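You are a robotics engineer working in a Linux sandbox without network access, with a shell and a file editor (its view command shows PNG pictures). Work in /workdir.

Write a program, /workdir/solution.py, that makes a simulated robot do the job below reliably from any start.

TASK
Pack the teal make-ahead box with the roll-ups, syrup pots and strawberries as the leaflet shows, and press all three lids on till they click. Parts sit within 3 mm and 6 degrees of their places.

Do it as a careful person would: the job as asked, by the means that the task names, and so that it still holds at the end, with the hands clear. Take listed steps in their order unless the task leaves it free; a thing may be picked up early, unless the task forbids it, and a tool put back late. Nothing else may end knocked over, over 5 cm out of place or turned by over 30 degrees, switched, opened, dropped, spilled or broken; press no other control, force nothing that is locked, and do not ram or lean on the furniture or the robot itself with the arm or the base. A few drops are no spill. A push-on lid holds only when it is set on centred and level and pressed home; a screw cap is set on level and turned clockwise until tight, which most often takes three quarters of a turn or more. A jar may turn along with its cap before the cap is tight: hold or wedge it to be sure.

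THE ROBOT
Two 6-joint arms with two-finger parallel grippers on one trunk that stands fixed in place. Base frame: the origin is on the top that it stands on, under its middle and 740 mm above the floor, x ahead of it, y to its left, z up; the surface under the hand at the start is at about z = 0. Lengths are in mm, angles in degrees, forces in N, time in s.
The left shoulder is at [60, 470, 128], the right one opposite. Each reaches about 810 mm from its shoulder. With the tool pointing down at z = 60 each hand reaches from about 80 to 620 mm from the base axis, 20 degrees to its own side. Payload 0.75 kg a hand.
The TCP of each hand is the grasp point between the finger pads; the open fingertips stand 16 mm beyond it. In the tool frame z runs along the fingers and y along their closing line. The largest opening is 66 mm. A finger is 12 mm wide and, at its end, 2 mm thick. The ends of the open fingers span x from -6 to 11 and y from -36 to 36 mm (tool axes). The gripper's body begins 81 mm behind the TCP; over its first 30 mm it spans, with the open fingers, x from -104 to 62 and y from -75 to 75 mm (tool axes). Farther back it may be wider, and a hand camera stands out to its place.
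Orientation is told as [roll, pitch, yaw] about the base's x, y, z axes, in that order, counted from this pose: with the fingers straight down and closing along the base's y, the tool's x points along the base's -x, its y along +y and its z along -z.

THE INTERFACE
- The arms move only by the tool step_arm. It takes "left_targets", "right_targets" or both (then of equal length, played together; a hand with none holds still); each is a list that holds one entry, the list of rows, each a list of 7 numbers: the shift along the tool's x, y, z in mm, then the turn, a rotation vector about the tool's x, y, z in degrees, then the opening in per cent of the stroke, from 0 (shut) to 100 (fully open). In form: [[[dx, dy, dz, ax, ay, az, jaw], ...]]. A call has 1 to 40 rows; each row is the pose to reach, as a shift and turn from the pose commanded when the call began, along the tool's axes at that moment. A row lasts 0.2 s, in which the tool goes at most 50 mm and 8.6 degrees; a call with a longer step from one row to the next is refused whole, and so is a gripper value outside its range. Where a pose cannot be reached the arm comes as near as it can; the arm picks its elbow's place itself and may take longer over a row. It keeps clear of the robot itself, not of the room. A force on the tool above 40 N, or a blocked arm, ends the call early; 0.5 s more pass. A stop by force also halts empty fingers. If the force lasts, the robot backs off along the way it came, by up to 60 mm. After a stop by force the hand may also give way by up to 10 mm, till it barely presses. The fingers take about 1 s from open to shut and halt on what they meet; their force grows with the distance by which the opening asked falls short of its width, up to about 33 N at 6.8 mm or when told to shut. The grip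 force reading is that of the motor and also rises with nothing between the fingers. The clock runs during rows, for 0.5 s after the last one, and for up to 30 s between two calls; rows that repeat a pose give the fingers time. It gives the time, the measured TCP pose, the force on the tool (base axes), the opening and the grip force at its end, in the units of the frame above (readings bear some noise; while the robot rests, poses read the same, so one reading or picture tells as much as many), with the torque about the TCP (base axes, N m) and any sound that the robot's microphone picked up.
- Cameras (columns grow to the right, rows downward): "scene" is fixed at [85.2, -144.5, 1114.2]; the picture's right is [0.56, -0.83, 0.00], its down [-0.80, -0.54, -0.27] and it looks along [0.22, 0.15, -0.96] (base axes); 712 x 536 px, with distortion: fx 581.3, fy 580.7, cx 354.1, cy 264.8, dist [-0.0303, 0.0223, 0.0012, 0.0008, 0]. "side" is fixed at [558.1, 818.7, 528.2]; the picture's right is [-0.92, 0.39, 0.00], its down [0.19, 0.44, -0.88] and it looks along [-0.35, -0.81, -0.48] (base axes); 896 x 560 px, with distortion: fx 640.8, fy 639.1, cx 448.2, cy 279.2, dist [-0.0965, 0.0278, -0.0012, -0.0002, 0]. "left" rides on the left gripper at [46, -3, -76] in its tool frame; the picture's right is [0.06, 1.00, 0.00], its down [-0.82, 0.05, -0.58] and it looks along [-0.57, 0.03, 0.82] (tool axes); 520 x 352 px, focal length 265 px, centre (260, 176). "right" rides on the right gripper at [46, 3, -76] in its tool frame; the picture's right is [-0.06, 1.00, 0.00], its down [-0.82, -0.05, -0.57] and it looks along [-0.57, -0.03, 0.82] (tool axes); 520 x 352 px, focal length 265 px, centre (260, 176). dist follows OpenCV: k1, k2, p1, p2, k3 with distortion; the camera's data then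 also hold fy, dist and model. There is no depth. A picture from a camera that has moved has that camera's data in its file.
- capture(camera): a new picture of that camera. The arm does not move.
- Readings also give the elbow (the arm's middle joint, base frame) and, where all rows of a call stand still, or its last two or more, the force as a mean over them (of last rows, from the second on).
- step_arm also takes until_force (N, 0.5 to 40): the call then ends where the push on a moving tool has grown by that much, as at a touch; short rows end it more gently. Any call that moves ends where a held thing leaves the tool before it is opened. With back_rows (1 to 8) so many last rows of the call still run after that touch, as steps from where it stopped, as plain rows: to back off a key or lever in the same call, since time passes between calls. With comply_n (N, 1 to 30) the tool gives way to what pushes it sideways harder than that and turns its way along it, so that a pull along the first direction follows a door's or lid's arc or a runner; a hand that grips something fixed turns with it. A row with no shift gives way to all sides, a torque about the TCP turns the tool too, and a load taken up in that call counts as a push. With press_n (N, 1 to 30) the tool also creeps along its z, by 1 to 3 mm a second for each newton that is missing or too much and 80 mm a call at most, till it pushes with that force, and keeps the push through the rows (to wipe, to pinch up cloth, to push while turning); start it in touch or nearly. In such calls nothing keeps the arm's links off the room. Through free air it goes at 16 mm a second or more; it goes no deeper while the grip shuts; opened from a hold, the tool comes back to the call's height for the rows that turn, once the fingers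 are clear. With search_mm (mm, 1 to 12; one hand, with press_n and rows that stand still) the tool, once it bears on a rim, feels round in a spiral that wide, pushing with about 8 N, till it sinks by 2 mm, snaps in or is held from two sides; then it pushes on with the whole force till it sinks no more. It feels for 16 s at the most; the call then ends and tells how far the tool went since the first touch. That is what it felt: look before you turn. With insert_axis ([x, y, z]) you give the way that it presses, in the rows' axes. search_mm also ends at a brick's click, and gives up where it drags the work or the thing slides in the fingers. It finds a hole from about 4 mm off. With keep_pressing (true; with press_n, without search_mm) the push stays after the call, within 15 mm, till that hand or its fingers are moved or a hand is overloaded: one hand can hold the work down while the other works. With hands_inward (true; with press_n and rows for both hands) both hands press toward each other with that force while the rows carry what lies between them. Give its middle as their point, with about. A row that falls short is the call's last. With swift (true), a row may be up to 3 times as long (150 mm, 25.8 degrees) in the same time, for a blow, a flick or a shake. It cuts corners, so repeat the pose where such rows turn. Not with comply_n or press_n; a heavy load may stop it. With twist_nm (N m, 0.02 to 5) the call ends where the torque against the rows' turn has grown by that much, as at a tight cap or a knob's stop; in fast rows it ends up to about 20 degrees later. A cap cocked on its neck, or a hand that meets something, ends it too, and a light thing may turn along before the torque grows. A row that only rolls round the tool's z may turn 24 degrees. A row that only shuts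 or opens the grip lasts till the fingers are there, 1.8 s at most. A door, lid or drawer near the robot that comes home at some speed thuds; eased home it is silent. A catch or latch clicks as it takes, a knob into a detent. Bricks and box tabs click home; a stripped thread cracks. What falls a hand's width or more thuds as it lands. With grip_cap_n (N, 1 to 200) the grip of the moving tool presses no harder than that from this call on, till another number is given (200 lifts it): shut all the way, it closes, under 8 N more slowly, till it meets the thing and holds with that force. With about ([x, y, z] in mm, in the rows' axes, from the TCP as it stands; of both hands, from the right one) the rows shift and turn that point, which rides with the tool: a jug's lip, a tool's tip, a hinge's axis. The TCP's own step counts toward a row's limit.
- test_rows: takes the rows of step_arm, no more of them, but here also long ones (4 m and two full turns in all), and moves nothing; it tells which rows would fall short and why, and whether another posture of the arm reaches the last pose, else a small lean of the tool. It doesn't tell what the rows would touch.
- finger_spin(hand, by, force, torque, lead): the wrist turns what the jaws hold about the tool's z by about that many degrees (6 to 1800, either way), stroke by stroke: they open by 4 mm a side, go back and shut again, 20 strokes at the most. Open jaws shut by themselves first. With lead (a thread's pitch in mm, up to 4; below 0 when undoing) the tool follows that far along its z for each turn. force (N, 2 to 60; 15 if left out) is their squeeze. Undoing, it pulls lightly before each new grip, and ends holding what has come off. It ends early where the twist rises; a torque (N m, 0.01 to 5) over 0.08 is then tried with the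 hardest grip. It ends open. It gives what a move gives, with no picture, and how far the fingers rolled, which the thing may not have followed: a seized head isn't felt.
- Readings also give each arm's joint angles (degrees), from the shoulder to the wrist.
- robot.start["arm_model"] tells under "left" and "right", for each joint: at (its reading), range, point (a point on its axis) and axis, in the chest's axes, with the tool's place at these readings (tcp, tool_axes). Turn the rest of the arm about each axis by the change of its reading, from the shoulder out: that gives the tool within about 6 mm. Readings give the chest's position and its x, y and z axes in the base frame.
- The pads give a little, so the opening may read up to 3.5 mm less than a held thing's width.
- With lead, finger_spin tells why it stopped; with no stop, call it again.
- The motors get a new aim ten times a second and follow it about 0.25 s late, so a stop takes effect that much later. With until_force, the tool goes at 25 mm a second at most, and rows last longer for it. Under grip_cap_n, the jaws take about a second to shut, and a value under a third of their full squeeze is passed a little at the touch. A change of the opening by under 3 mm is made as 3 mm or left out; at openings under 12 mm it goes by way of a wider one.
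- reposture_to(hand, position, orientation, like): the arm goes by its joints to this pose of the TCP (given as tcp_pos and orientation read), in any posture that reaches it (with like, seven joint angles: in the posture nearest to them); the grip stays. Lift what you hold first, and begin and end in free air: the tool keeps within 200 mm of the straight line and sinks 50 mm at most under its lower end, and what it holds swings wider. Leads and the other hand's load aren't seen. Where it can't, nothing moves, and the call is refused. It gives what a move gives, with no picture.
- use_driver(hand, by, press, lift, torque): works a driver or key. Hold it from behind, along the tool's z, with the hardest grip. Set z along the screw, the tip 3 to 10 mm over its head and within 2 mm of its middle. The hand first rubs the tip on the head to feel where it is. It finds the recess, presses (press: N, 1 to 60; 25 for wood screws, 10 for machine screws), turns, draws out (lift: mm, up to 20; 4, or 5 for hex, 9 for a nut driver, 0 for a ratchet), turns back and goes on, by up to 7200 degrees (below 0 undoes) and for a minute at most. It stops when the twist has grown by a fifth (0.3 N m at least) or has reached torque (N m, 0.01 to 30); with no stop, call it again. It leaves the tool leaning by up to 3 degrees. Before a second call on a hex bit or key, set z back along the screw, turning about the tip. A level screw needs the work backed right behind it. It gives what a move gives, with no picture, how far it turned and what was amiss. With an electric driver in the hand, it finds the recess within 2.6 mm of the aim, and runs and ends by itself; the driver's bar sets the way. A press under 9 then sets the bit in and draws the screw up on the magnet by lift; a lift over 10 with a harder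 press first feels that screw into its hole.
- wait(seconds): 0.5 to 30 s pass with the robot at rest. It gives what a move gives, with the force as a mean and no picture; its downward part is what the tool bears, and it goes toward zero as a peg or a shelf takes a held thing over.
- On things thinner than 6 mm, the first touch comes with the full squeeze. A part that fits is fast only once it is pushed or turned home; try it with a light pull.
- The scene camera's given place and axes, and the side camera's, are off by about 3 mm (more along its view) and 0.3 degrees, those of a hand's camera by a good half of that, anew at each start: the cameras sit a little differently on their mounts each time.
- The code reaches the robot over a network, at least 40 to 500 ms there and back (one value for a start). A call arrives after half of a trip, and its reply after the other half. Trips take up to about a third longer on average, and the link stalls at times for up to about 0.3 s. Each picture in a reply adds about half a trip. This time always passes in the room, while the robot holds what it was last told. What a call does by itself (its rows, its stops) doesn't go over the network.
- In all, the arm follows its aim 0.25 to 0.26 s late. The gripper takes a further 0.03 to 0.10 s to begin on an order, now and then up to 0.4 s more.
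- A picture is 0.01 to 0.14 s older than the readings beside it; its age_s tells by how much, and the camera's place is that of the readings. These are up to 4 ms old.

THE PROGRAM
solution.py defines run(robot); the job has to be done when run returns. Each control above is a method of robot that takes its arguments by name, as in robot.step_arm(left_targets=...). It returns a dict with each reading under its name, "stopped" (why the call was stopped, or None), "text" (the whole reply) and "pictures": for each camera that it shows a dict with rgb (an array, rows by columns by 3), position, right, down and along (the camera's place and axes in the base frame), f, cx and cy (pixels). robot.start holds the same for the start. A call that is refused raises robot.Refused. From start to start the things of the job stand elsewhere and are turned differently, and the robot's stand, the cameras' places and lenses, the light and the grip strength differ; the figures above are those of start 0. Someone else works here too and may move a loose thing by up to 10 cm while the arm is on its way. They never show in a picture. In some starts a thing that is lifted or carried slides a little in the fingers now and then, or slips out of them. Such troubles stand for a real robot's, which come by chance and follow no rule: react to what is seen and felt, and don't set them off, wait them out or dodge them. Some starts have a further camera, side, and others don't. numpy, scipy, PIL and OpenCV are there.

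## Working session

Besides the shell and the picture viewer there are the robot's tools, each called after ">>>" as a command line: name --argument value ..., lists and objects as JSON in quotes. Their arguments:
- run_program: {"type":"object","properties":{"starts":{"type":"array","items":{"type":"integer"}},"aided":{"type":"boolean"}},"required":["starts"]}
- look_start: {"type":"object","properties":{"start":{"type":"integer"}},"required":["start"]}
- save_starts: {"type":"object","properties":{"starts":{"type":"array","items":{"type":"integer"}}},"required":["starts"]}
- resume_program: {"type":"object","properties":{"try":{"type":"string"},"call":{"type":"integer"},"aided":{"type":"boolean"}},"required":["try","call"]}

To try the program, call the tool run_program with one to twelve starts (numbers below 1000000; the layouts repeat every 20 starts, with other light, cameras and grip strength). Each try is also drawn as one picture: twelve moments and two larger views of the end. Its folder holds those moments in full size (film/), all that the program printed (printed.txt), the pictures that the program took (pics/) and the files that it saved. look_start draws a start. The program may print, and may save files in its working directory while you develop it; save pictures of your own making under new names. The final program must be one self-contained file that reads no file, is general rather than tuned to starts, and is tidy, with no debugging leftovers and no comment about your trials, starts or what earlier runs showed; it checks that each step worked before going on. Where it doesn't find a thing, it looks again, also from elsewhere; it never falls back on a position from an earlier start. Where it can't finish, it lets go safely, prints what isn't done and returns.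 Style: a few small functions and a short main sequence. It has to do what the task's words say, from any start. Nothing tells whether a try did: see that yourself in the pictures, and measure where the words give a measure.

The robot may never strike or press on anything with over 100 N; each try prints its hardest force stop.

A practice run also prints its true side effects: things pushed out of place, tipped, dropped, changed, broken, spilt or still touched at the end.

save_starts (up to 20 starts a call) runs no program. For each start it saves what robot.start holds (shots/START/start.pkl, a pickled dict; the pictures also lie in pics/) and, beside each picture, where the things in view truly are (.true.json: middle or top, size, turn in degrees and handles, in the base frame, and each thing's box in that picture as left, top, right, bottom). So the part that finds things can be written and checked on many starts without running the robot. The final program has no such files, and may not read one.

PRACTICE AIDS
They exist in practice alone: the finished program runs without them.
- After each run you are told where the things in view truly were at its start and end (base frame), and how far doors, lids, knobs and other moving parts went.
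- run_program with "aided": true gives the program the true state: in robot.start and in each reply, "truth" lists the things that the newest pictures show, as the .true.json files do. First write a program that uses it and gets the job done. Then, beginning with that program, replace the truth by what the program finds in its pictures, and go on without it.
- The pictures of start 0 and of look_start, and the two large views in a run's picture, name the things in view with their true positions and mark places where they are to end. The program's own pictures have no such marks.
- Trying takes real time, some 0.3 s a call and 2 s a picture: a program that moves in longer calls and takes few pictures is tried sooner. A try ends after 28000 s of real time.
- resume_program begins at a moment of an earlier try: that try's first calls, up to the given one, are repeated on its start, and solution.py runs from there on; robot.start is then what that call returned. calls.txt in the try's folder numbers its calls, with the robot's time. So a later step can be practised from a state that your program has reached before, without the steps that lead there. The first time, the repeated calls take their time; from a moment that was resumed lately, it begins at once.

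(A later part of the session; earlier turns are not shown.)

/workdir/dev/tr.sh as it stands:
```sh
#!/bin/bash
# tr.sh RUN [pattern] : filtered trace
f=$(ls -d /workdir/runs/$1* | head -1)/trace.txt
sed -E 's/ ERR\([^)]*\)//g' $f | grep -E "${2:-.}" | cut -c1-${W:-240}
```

```bash
cd /workdir; python3 dev/final.py 043; W=200 dev/tr.sh 043_start97 | awk '/fill long/{c++} c>=1' | sed -E 's/LOOK ([0-9]+) (#[0-9]+) (left|right) [0-9.]+s:.*(long divider[^;]*[<(][^;]*).*/LOOK \1 \3 \4/' | cut -c1-150 | head -70
```

```text
043100  ra(-0.7 0.3|-1.0 0.7) ro(0.5 0.4|-0.1 3.4) ro(-0.9 0.4|-1.2 0.7) ro(0.5 0.4|-0.0 1.3) ro(0.0 -0.6|-0.7 -0.1) st(1.5 -1.3|2.0 -0.8) st(0.3 0.7|0.7 0.7)
043101  ra(0.7 -0.4|0.6 0.2) ro(0.8 -1.5|1.0 3.2) ro(1.5 -0.9|1.0 -0.6) ro(-0.1 -1.1|-0.4 -0.6) ro(-0.5 0.7|-0.6 1.2) st(1.7 0.3|1.1 -0.4) st(1.1 0.3|0.7 1.0)
043102  ra(-1.1 -0.6|-1.4 -0.3) ro(1.0 0.3|0.8 1.1) ro(-0.2 -0.4|-0.9 -0.2) ro(0.1 -1.5|0.0 -0.6) ro(-0.7 -1.5|-0.8 -0.9) st(0.7 -0.6|0.6 -0.9) st(0.1 1.4|0.1 1.4)
043103  ra(-1.1 0.5|-1.0 0.5) ro(-0.3 1.4|-0.5 1.5) ro(-1.2 1.7|-1.2 1.6) ro(-0.0 1.4|-0.1 1.1) ro(-0.5 1.6|-0.7 1.6) st(0.7 -1.6|0.9 -1.2) st(2.1 1.3|1.8 1.3)
043104  ra(-0.7 -0.0|-0.8 0.4) ro(-0.0 -0.4|-0.0 -0.5) ro(-1.4 0.1|-1.3 0.4) ro(-0.9 0.9|-0.6 1.0) ro(0.1 2.1|0.1 2.4) st(0.7 -1.6|0.5 -0.9) st(0.1 0.4|0.5 1.1)
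043105  ra(0.3 0.0|0.3 1.0) ro(0.3 0.4|-0.1 3.2) ro(1.3 1.2|0.8 2.2) ro(0.9 -0.3|0.4 -0.1) ro(0.3 1.1|-0.5 2.0) st(-1.1 -2.0|-0.3 -1.9) st(0.9 0.0|0.7 -0.4)
04385  ra(-1.1 -0.0|-1.4 -0.1) ro(0.4 0.8|-0.4 1.0) ro(-2.2 0.8|-2.0 1.2) ro(1.1 0.5|0.2 0.8) ro(0.4 -0.9|-0.2 -0.7) st(1.7 -0.7|1.1 -1.1) st(2.1 0.3|1.7 0.3)
04395  ra(-0.7 -0.4|-0.4 0.1) ro(-0.7 0.5|-0.1 1.3) ro(-0.7 -1.2|-1.0 -0.5) ro(-0.7 0.5|-0.2 0.8) ro(0.3 -1.3|-0.2 -0.5) st(-0.1 -1.0|0.8 -0.7) st(-0.1 1.0|-0.0 1.5)
04396  ra(0.3 0.0|-0.1 0.3) ro(0.3 -1.2|0.8 3.1) ro(0.3 -0.8|-0.4 -0.5) ro(-1.1 -1.1|-1.7 -0.2) ro(0.3 -0.9|-0.1 -0.6) st(0.9 0.0|1.4 -0.5) st(0.9 1.0|1.0 1.1)
04398  ra(-0.6 0.0|-0.7 0.3) ro(0.7 -0.0|-1.2 -0.2) ro(1.2 -0.6|0.2 -0.2) ro(1.1 -0.8|0.5 -0.4) ro(1.2 -0.6|0.2 -0.0) st(0.9 -1.0|1.0 -1.3) st(0.9 1.0|0.9 1.2)
04399  ra(0.3 0.8|-0.0 0.8) ro(1.1 1.5|-0.1 0.4) ro(0.5 0.0|-0.5 0.3) ro(2.2 1.3|1.1 1.2) ro(0.3 -0.0|-0.3 0.0) st(-0.1 0.0|-0.7 -0.8) st(0.9 1.0|1.0 0.6)
('rack', (-54.3, 0)) 11 true [-0.4   0.03] [0.65 0.38] believed [-0.52  0.35] [0.63 0.35] diff sd [0.19 0.29] max 1.3
('roll-up', (-54.3, 64.15)) 11 true [0.36 0.2 ] [0.52 0.9 ] believed [0.   1.59] [0.61 1.35] diff sd [0.71 1.87] max 1.9
('roll-up', (-54.3, -64.15)) 11 true [-0.16  0.02] [1.16 0.88] believed [-0.59  0.38] [0.88 0.89] diff sd [0.4  0.27] max 2.3
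('roll-up', (-54.3, 26.1)) 11 true [0.27 0.02] [0.96 0.98] believed [-0.07  0.39] [0.68 0.74] diff sd [0.45 0.38] max 2.5
('roll-up', (-54.3, -26.1)) 11 true [ 0.13 -0.03] [0.51 1.16] believed [-0.34  0.4 ] [0.32 1.13] diff sd [0.33 0.28] max 2.1
('syrup pot', (82.8, 47)) 11 true [-0.22  0.15] [0.8  0.58] believed [0.12 0.44] [0.46 0.43] diff sd [0.42 0.37] max 1.6
('syrup pot', (82.8, -47)) 11 true [-0.23  0.1 ] [0.76 0.42] believed [-0.15  0.19] [0.76 0.47] diff sd [0.32 0.45] max 1.3
('strawberry', (36.1, 47)) 11 true [ 0.69 -0.86] [0.82 0.72] believed [ 0.77 -0.96] [0.72 0.39] diff sd [0.52 0.51] max 2.3
('strawberry', (36.1, -47)) 11 true [0.85 0.77] [0.71 0.43] believed [0.82 0.88] [0.54 0.52] diff sd [0.27 0.36] max 2.5
('long divider', (8, 0)) 11 true [-0.06 -0.13] [0.26 0.31] believed [-0.31  0.23] [0.27 0.31] diff sd [0.25 0.2 ] max 1.0
('short divider', (60.7, 0)) 11 true [-0.17 -0.05] [0.4  0.47] believed [0.02 0.23] [0.54 0.37] diff sd [0.36 0.3 ] max 1.1
-- fill long divider
-- approach long divider left
  #105 t=254 l (249.1 150.7 140.5 | -179.2 tilt 19.9) o65.8 F[1.5, -2.4, 1.0] g0.0    miss [-0.7 -0.3  1.2]
LOOK 44 left long divider NO <0.06/0.05/5 0.32/0.35/3 0.40/0.40/2>
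PRINT Setback: the long divider is not where it was
-- recover
  #107 t=258 l (255.8 231.8 218.6 | 129.4 tilt 7.1) o65.8 F[-0.2, -0.4, -1.6] g0.1    miss [-0.8 -1.8  1.1]
LOOK 45 left long divider (303.6 163.3 4.3 | 0.4 tilt 0.0)
  #109 t=262 l (201.2 186.7 210.8 | 168.3 tilt 7.0) o65.8 F[0.3, 2.1, -2.3] g0.1    miss [-0.3  0.5 -1.1]
LOOK 46 left long divider (299.3 152.3 4.3 | 0.3 tilt 0.0)
-- approach long divider left
  #111 t=266 l (267.5 150.8 153.1 | -179.4 tilt 0.1) o65.8 F[-1.6, 1.9, -0.8] g0.0    miss [ 0.1 -1.3  1.8]
LOOK 47 left long divider NO <0.02/0.02/0 0.35/0.35/2 0.57/0.59/3>
PRINT Setback: the long divider is not where it was
-- recover
  #113 t=270 l (237.7 240.6 216.6 | 126.9 tilt 6.7) o65.8 F[1.8, -2.0, 0.1] g0.1    miss [-0.2  3.5 -1. ]
LOOK 48 #114 left 1.6s: box; box lid; rack; roll-up; roll-up; roll-up; strawberry; SOUGHT long divider MISSING
  #115 t=274 l (249.0 489.7 249.8 | 130.0 tilt 0.2) o65.8 F[1.3, 0.1, 0.5] g0.0    miss [-1.  -0.3 -0.2]
  #116 t=278 r (250.6 -489.7 251.8 | -129.9 tilt 0.1) o66.1 F[2.0, -0.7, 0.4] g0.0    miss [0.6 0.3 1.8]
  #118 t=285 l (117.2 186.3 209.2 | 11.3 tilt 7.0) o65.8 F[0.0, 2.3, -1.0] g0.0    miss [ 1.  -3.8  1.6]
LOOK 49 #119 left 1.7s: box; SOUGHT long divider MISSING
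  #120 t=289 r (240.7 -292.9 211.1 | -93.7 tilt 6.8) o66.1 F[-0.1, -1.1, 1.7] g0.0    miss [-1.7  1.4 -1.2]
LOOK 50 #121 right 2.3s: box; box lid; rack; roll-up; roll-up; roll-up; roll-up; strawberry ?? <0.45/0.45/0>; short divider; syrup pot ?? <0.46/0.40/0
  #122 t=297 l (463.3 79.3 207.2 | 135.1 tilt 7.1) o65.8 F[-3.5, 2.7, -2.0] g0.1    miss [ 0.5  3.9 -0.4]
LOOK 51 #123 left 1.7s: SOUGHT long divider MISSING
  #124 t=301 l (257.3 258.5 217.9 | 92.0 tilt 6.9) o65.8 F[1.3, -2.0, -0.1] g0.0    miss [-1.1  3.9  0.3]
LOOK 52 #125 left 2.1s: box; box lid; roll-up; roll-up; roll-up; roll-up; pot lid; pot lid; strawberry; short divider; SOUGHT long divider MISSING
  #126 t=306 l (325.1 220.6 217.4 | 136.5 tilt 6.9) o65.8 F[-2.3, 1.6, -0.6] g0.0    miss [-0.1 -2.6 -0.2]
LOOK 53 left long divider (317.1 161.3 4.3 | 0.3 tilt 0.0)
  #128 t=310 l (213.2 180.8 212.5 | 169.6 tilt 7.0) o65.8 F[0.7, -1.6, 1.0] g0.0    miss [-1.4 -1.   0.7]
LOOK 54 left long divider (316.5 151.2 4.3 | 0.2 tilt 0.0)
-- approach long divider left
  #130 t=315 r (269.0 -197.1 212.1 | -69.9 tilt 32.0) o66.1 F[-2.0, -0.1, -0.9] g0.0    miss [ 0.9 -1.   0.5]
  #131 t=317 l (285.2 149.0 150.1 | -179.9 tilt 0.1) o65.8 F[-0.8, 2.1, -0.4] g0.0    miss [ 0.7 -2.2 -1.2]
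LOOK 55 left long divider NO <0.02/0.02/0 0.50/0.55/3 0.56/0.60/2>
PRINT Setback: the long divider is not where it was
-- recover
  #133 t=320 l (251.1 232.7 215.8 | 129.0 tilt 7.0) o65.8 F[1.4, -2.6, 0.6] g0.0    miss [-1.4 -1.3 -1.7]
LOOK 56 left long divider (302.8 163.8 4.3 | 0.2 tilt 0.0)
  #135 t=325 l (200.7 187.5 212.3 | 168.5 tilt 7.0) o65.8 F[-0.1, 2.5, -1.7] g0.0    miss [-0.1  0.8  0.4]
LOOK 57 left long divider (298.9 152.3 4.3 | 0.1 tilt 0.0)
-- approach long divider left
  #137 t=329 l (227.9 152.4 138.0 | -179.8 tilt 19.9) o65.8 F[0.3, 1.4, 1.6] g0.0    miss [ 0.6  0.3 -1.4]
LOOK 58 left long divider NO <0.02/0.02/0 0.28/0.31/3 0.36/0.41/3>
PRINT Setback: the long divider is not where it was
-- recover
  #139 t=333 l (236.8 238.2 219.7 | 126.9 tilt 7.1) o65.8 F[0.3, -0.1, -1.5] g0.1    miss [-0.8  1.2  2.2]
LOOK 59 #140 left 1.7s: box; box lid; rack; roll-up; roll-up; roll-up; strawberry; SOUGHT long divider MISSING
  #141 t=338 l (251.5 489.6 249.4 | 130.1 tilt 0.2) o65.8 F[2.1, -0.9, 0.9] g0.1    miss [ 1.5 -0.4 -0.6]
  #142 t=342 r (249.6 -488.5 251.8 | -130.3 tilt 0.2) o66.1 F[1.7, -0.3, 1.8] g0.0    miss [-0.4  1.5  1.8]
  #144 t=349 l (115.9 191.0 208.0 | 11.0 tilt 6.8) o65.8 F[-1.0, 1.7, -0.2] g0.0    miss [-0.4  1.   0.5]
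LOOK 60 #145 left 1.7s: box; SOUGHT long divider MISSING
  #146 t=353 r (234.6 -338.5 213.3 | -97.9 tilt 6.9) o66.1 F[0.0, 0.3, 1.2] g0.0    miss [ 0.5 -1.8  1. ]
LOOK 61 #147 right 2.3s: box; box lid; rack; roll-up; roll-up; roll-up; roll-up; pot lid; short divider; syrup pot ?? <0.40/0.39/0>; SOUGHT long divid
  #148 t=360 l (460.9 78.6 206.7 | 135.6 tilt 6.7) o65.8 F[-1.6, 1.0, -0.3] g0.1    miss [-2.   3.3 -0.9]
LOOK 62 #149 left 1.7s: SOUGHT long divider MISSING
  #150 t=365 l (257.7 254.1 217.2 | 92.1 tilt 6.6) o65.8 F[1.1, -1.3, 0.5] g0.1    miss [-0.7 -0.5 -0.3]
LOOK 63 #151 left 2.1s: box; box lid; roll-up; roll-up; roll-up; roll-up; pot lid; pot lid; strawberry; short divider; SOUGHT long divider MISSING
  #152 t=370 l (325.4 222.0 217.1 | 136.3 tilt 6.9) o65.8 F[-2.3, 0.2, -1.5] g0.0    miss [ 0.1 -1.1 -0.4]
LOOK 64 left long divider (313.0 161.5 4.3 | 0.2 tilt 0.0)
  #154 t=374 l (211.7 184.5 208.7 | 169.1 tilt 6.8) o65.8 F[1.2, -2.3, 0.6] g0.1    miss [ 1.1  1.7 -3.1]
LOOK 65 left long divider (313.0 151.9 4.3 | 0.2 tilt 0.0)
-- approach long divider left
  #156 t=379 r (268.0 -196.4 210.0 | -69.7 tilt 31.9) o66.1 F[-1.5, -0.2, -1.8] g0.0    miss [-0.4 -0.3 -1.5]
  #157 t=381 l (241.1 151.4 139.8 | -179.7 tilt 20.1) o65.8 F[1.4, 0.1, 1.3] g0.1    miss [-0.3 -0.3  0.4]
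LOOK 66 left long divider NO <0.02/0.02/0 0.28/0.34/3 0.27/0.35/2>
PRINT Setback: the long divider is not where it was
-- recover
  #159 t=384 l (249.7 236.4 218.4 | 128.5 tilt 6.8) o65.8 F[0.2, 0.1, -1.6] g0.1    miss [0.1 1.5 0.9]
LOOK 67 left long divider (302.9 164.0 4.3 | 0.3 tilt 0.0)
```

```bash
cd /workdir && W=260 dev/tr.sh 043_start97 "SOUGHT" | head -8 | cut -c1-900; grep -m1 "scene" runs/043_start97/trace.txt | tr ';' '\n' | grep SOUGHT; python3 dev/lv.py 043_start97 1,45,46,50,61 2 1.3
```

```text
LOOK 1 #7 scene 19.7s: SOUGHT tray (366.5 299.9 0.0 | 90.2 tilt 0.0); SOUGHT tray (368.6 -310.7 0.0 | 90.3 tilt 0.0); SOUGHT box (359.7 2.5 0.0 | -1.0 tilt 0.0); SOUGHT box lid (418.2 -309.2 4.3 | 90.1 tilt 0.0); SOUGHT rack (412.6 385.8 4.3 | 90.7 tilt 0.0); 
LOOK 14 #35 left 1.8s: SOUGHT long divider MISSING
LOOK 15 #40 left 1.6s: SOUGHT long divider MISSING
LOOK 16 #42 right 2.3s: box; box lid; rack; roll-up; roll-up; roll-up; roll-up; pot lid; strawberry; short divider; syrup pot NO <0.27/0.31/0>; SOUGHT long divider MISSING
LOOK 17 #44 left 1.4s: box; SOUGHT long divider MISSING
LOOK 18 #46 left 1.8s: box; SOUGHT long divider MISSING
LOOK 19 #48 left 1.8s: long divider; SOUGHT long divider (225.0 290.3 4.3 | 90.3 tilt 0.0)
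LOOK 20 #51 left 2.3s: rack; roll-up; roll-up; strawberry; strawberry; syrup pot; syrup pot; SOUGHT long divider MISSING
LOOK 1 #7 scene 19.7s: SOUGHT tray (366.5 299.9 0.0 | 90.2 tilt 0.0)
 SOUGHT tray (368.6 -310.7 0.0 | 90.3 tilt 0.0)
 SOUGHT box (359.7 2.5 0.0 | -1.0 tilt 0.0)
 SOUGHT box lid (418.2 -309.2 4.3 | 90.1 tilt 0.0)
 SOUGHT rack (412.6 385.8 4.3 | 90.7 tilt 0.0)
 SOUGHT roll-up (320.1 231.5 20.1 | 90.5 tilt 0.0)
 SOUGHT roll-up (489.1 232.5 20.1 | 90.1 tilt 0.0)
 SOUGHT roll-up (432.4 232.2 20.1 | 90.4 tilt 0.0)
 SOUGHT roll-up (377.5 232.7 20.1 | 90.5 tilt 0.0)
 SOUGHT pot lid (258.1 -418.9 4.3 | 0.0 tilt 0.0)
 SOUGHT pot lid (104.6 -333.8 0.0 | 0.0 tilt 0.0)
 SOUGHT strawberry (255.4 189.7 5.8 | -92.0 tilt 0.0)
 SOUGHT strawberry (255.4 265.1 5.8 | -93.4 tilt 0.0)
 SOUGHT long divider (13.3 171.8 0.0 | 88.2 tilt 0.0)
 SOUGHT short divider (206.6 -248.7 0.0 | 92.4 tilt 0.0)
 SOUGHT syrup pot (261.6 415.9 4.3 | -0.0 tilt 0.0)
 SOUGHT syrup pot (262.0 339.8 4.3 | 0.0 tilt 0.0)
```

View /workdir/w/s.png

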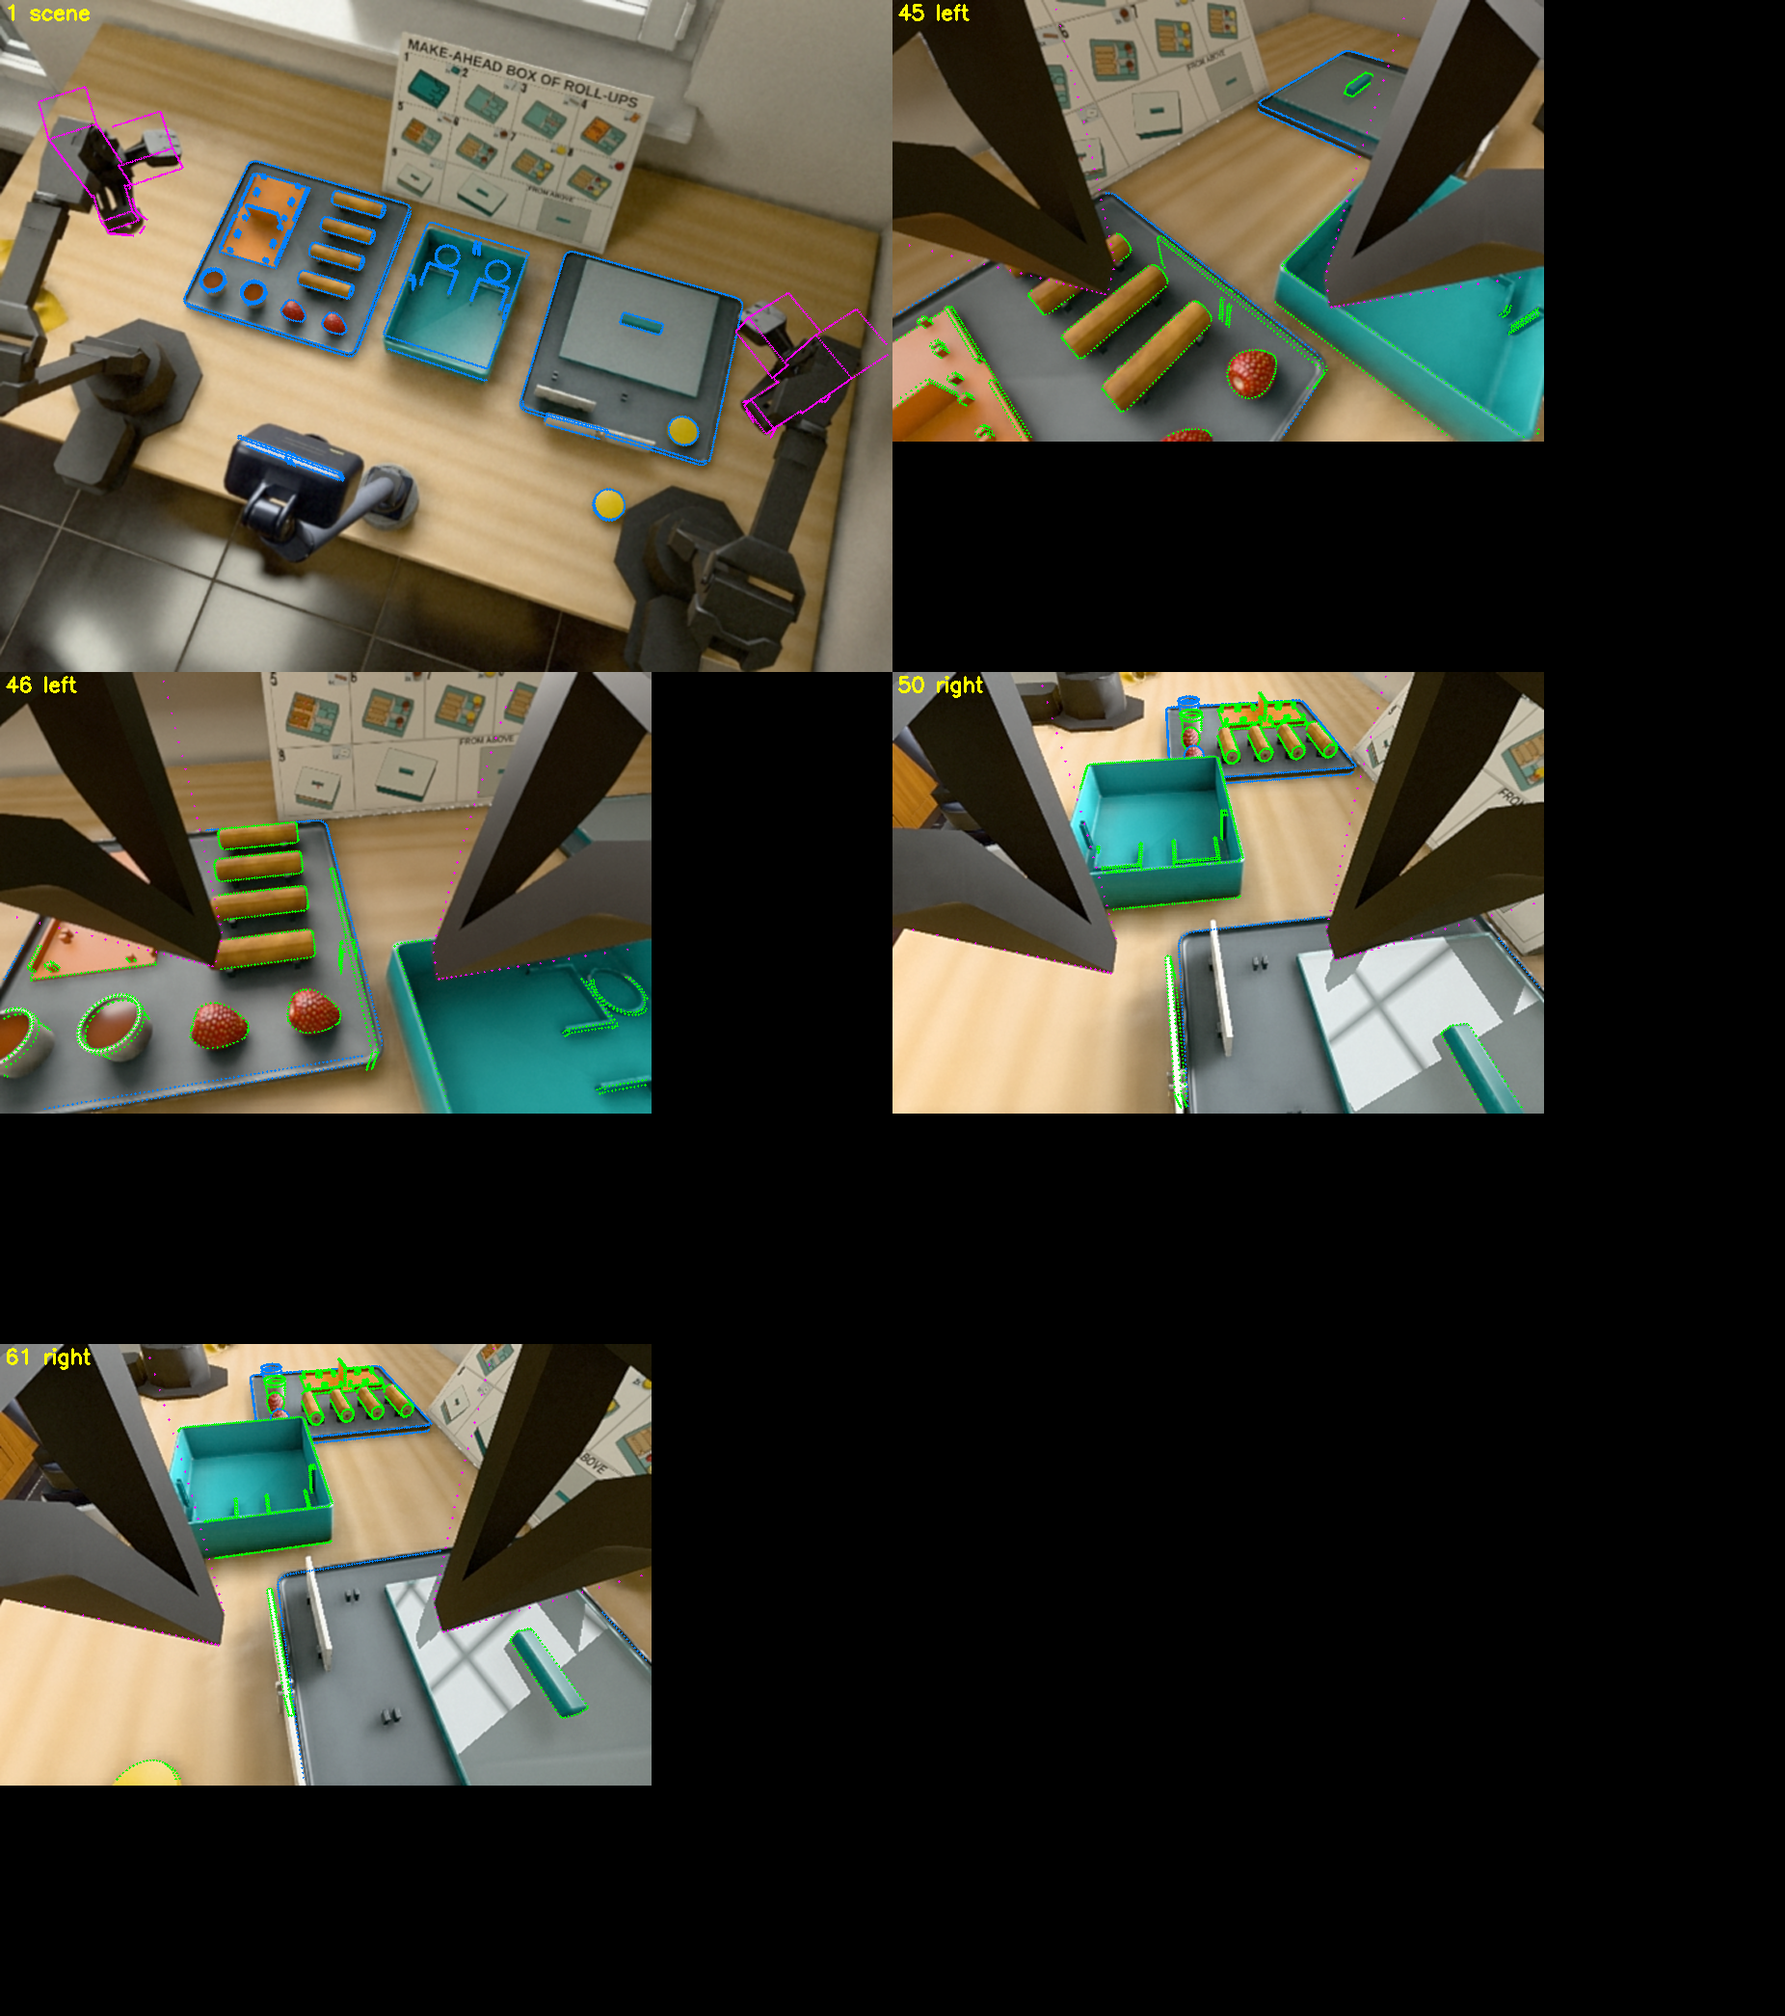

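```bash
cd /workdir && cat dev/rebuild.py dev/why.py; ls dev; ls shots | tr '\n' ' '
```

```text
import sys; _b=sys.argv[1:]; sys.argv=['x']; exec(open('/workdir/dev/scene.py').read().split("if __name__=='__main__'")[0]); args=_b
def rebuild(log,l):
    fake=Fake(log); room=Room(fake); room.belief.doubt*=0.002
    for s,arm in room.arms.items():
        P,o,ang,err,mount=l['arms'][s]; arm.errors=err; arm.opening=o; arm.take_reading(joint_frames(s,ang)[-1]); room.cameras[s].pose=mount
    if l['name']=='scene': room.cameras['scene'].pose=l['cam']
    for n,T,side,ok in l['things']:
        t=next(t for t in room.things if t.kind.name==n and not t.known)
        t.rest(T,t.kind.doubt(1,.5,.3),room.arms[side] if side else None); t.known=True; t.ok=ok
    fake.capture=lambda camera: {'pictures':{camera:picture(l)}}
    return room
def runs(pats):
    seen=set()
    for pat in pats:
        for f in sorted(glob.glob(f'/workdir/runs/{pat}*/log.pkl')):
            run=f.split('/')[-2]; st=run.split('start')[1]
            if st not in seen: seen.add(st); yield run
def truths(l,kind): return [u for u in l['truth'] or [] if NAMES.get(u['name']) is kind]
"""why.py RUN kind looks: candidates and fits for a kind in logged looks"""
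exec(open('/workdir/dev/rebuild.py').read())
log=loadlog(args[0]); L={l['n']:l for l in log if l['kind']=='look'}; kind=KIND[args[1]]; ims=[]
for n in map(int,args[2].split(',')):
    l=L[n]; room=rebuild(log,l); shot=room.capture(l['name']); cam=shot.camera.place()
    for t in room.things:
        if t.kind is kind: t.lose(); thing=t
    P=likely_places(shot.view,cam,kind)
    for u in truths(l,kind):
        d=[norm(np.array(p[:2])-u['centre'][:2]) for p in P]; k=int(np.argmin(d)) if d else -1
        s=f"look {n} true {u['centre']} rank {k}/{len(P)} d {d[k] if d else 0:.0f}"
        for name,g in (('cand',room.standing(kind,*P[k])),('true',room.standing(kind,*u['centre'][:2],u['yaw']))):
            thing.rest(g,kind.doubt(5,.4,.2)); f=room.fit(shot,thing)
            s+=f" | {name} "+('-' if f is None else '%.2f/%.2f len %.0f at %s'%(f.share,f.score,f.length,(cam@f.pose)[:3,3].round(0)))
            if f and name=='cand':
                v=shot.view; o=Outline(v,kind.shape,f.pose); c=v.pixels(carried(f.pose,kind.shape.bounds.mean(0))); r=max(25,abs(o.pixels-c).max()*1.4); z=150/r
                M=np.array([[z,0,150-z*c[0]],[0,z,150-z*c[1]]]); im=cv2.warpAffine(np.clip(v.image,0,255).astype(np.uint8)[:,:,::-1],M,(300,300),flags=cv2.INTER_CUBIC); ims.append(im.copy())
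                off,st=o.evidence(v,kind.tints,7); tot=(st*np.exp(-.5*(off/np.hypot(.6,o.play)[:,None])**2)).sum(1); cc=np.minimum(tot/np.where(o.outer,.6,.45),1)
                for p,q in zip(o.pixels,cc): cv2.circle(im,tuple(np.round((M@[*p,1])*4).astype(int)),6,(0,int(255*q),int(255*(1-q))),-1,shift=2)
                ims.append(im)
        print(s)
tile(ims,4)
b1.py
berry.py
berrytrue.py
bias.py
breach.py
btilt.py
byaw.py
c1.py
c2.py
cal55.py
caldata.py
calfit.py
calrep.py
calres.py
cap.py
case.py
cases.py
checks.py
creep.py
creep2.py
creep3.py
dbg.py
drift.py
ed.py
er.py
ex1.py
ex2.py
ex3.py
ex4.py
ex_creep.py
ex_off.py
ex_roll.py
ex_roll2.py
exlib.py
f1.py
final.py
fit.py
graze.py
heap.py
heldno.py
heldroll.py
heldtrue.py
hints.py
inner.py
ins.py
jl.py
k1.py
k2.py
k3.py
k4.py
kin_test.py
lag.py
lag2.py
lag3.py
leaf.py
leaf2.py
leaf3.py
leaf4.py
leaf5.py
lv.py
mk.sh
mountdiff.py
multi.py
multi2.py
old
ortho.py
ortho2.py
ortho3.py
ov.py
p1.py
p125.py
p2.py
p3.py
p4.py
plot.py
potdbg.py
potpic.py
pots.py
pots2.py
pots3.py
pots4.py
q1.py
q2.py
q3.py
q4.py
q5.py
q6.py
r1.py
r2.py
r3.py
r4.py
reachmap.py
rebuild.py
recall.py
relbias.py
release.py
replay.py
rolldata.py
rollgrip.py
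rolltint.py
s1.py
s2.py
s3.py
scene.py
score.py
seen.py
seg.sh
settle.py
settle2.py
sheet.py
slide2.py
slide3.py
slides.py
src
stats.py
story.py
sum.py
surv.py
surv2.py
survey.py
t1.py
t10.py
t11.py
t12.py
t13.py
t14.py
t15.py
t2.py
t3.py
t4.py
t5.py
t6.py
t7.py
t8.py
t9.py
tint2.py
tint3.py
tints.py
tool.py
tp.py
tr.sh
tray.py
tray2.py
v0.py
why.py
wig.py
x1.py
x2.py
0 1 10 11 12 13 14 15 16 17 18 19 2 3 4 5 6 7 8 9 
```

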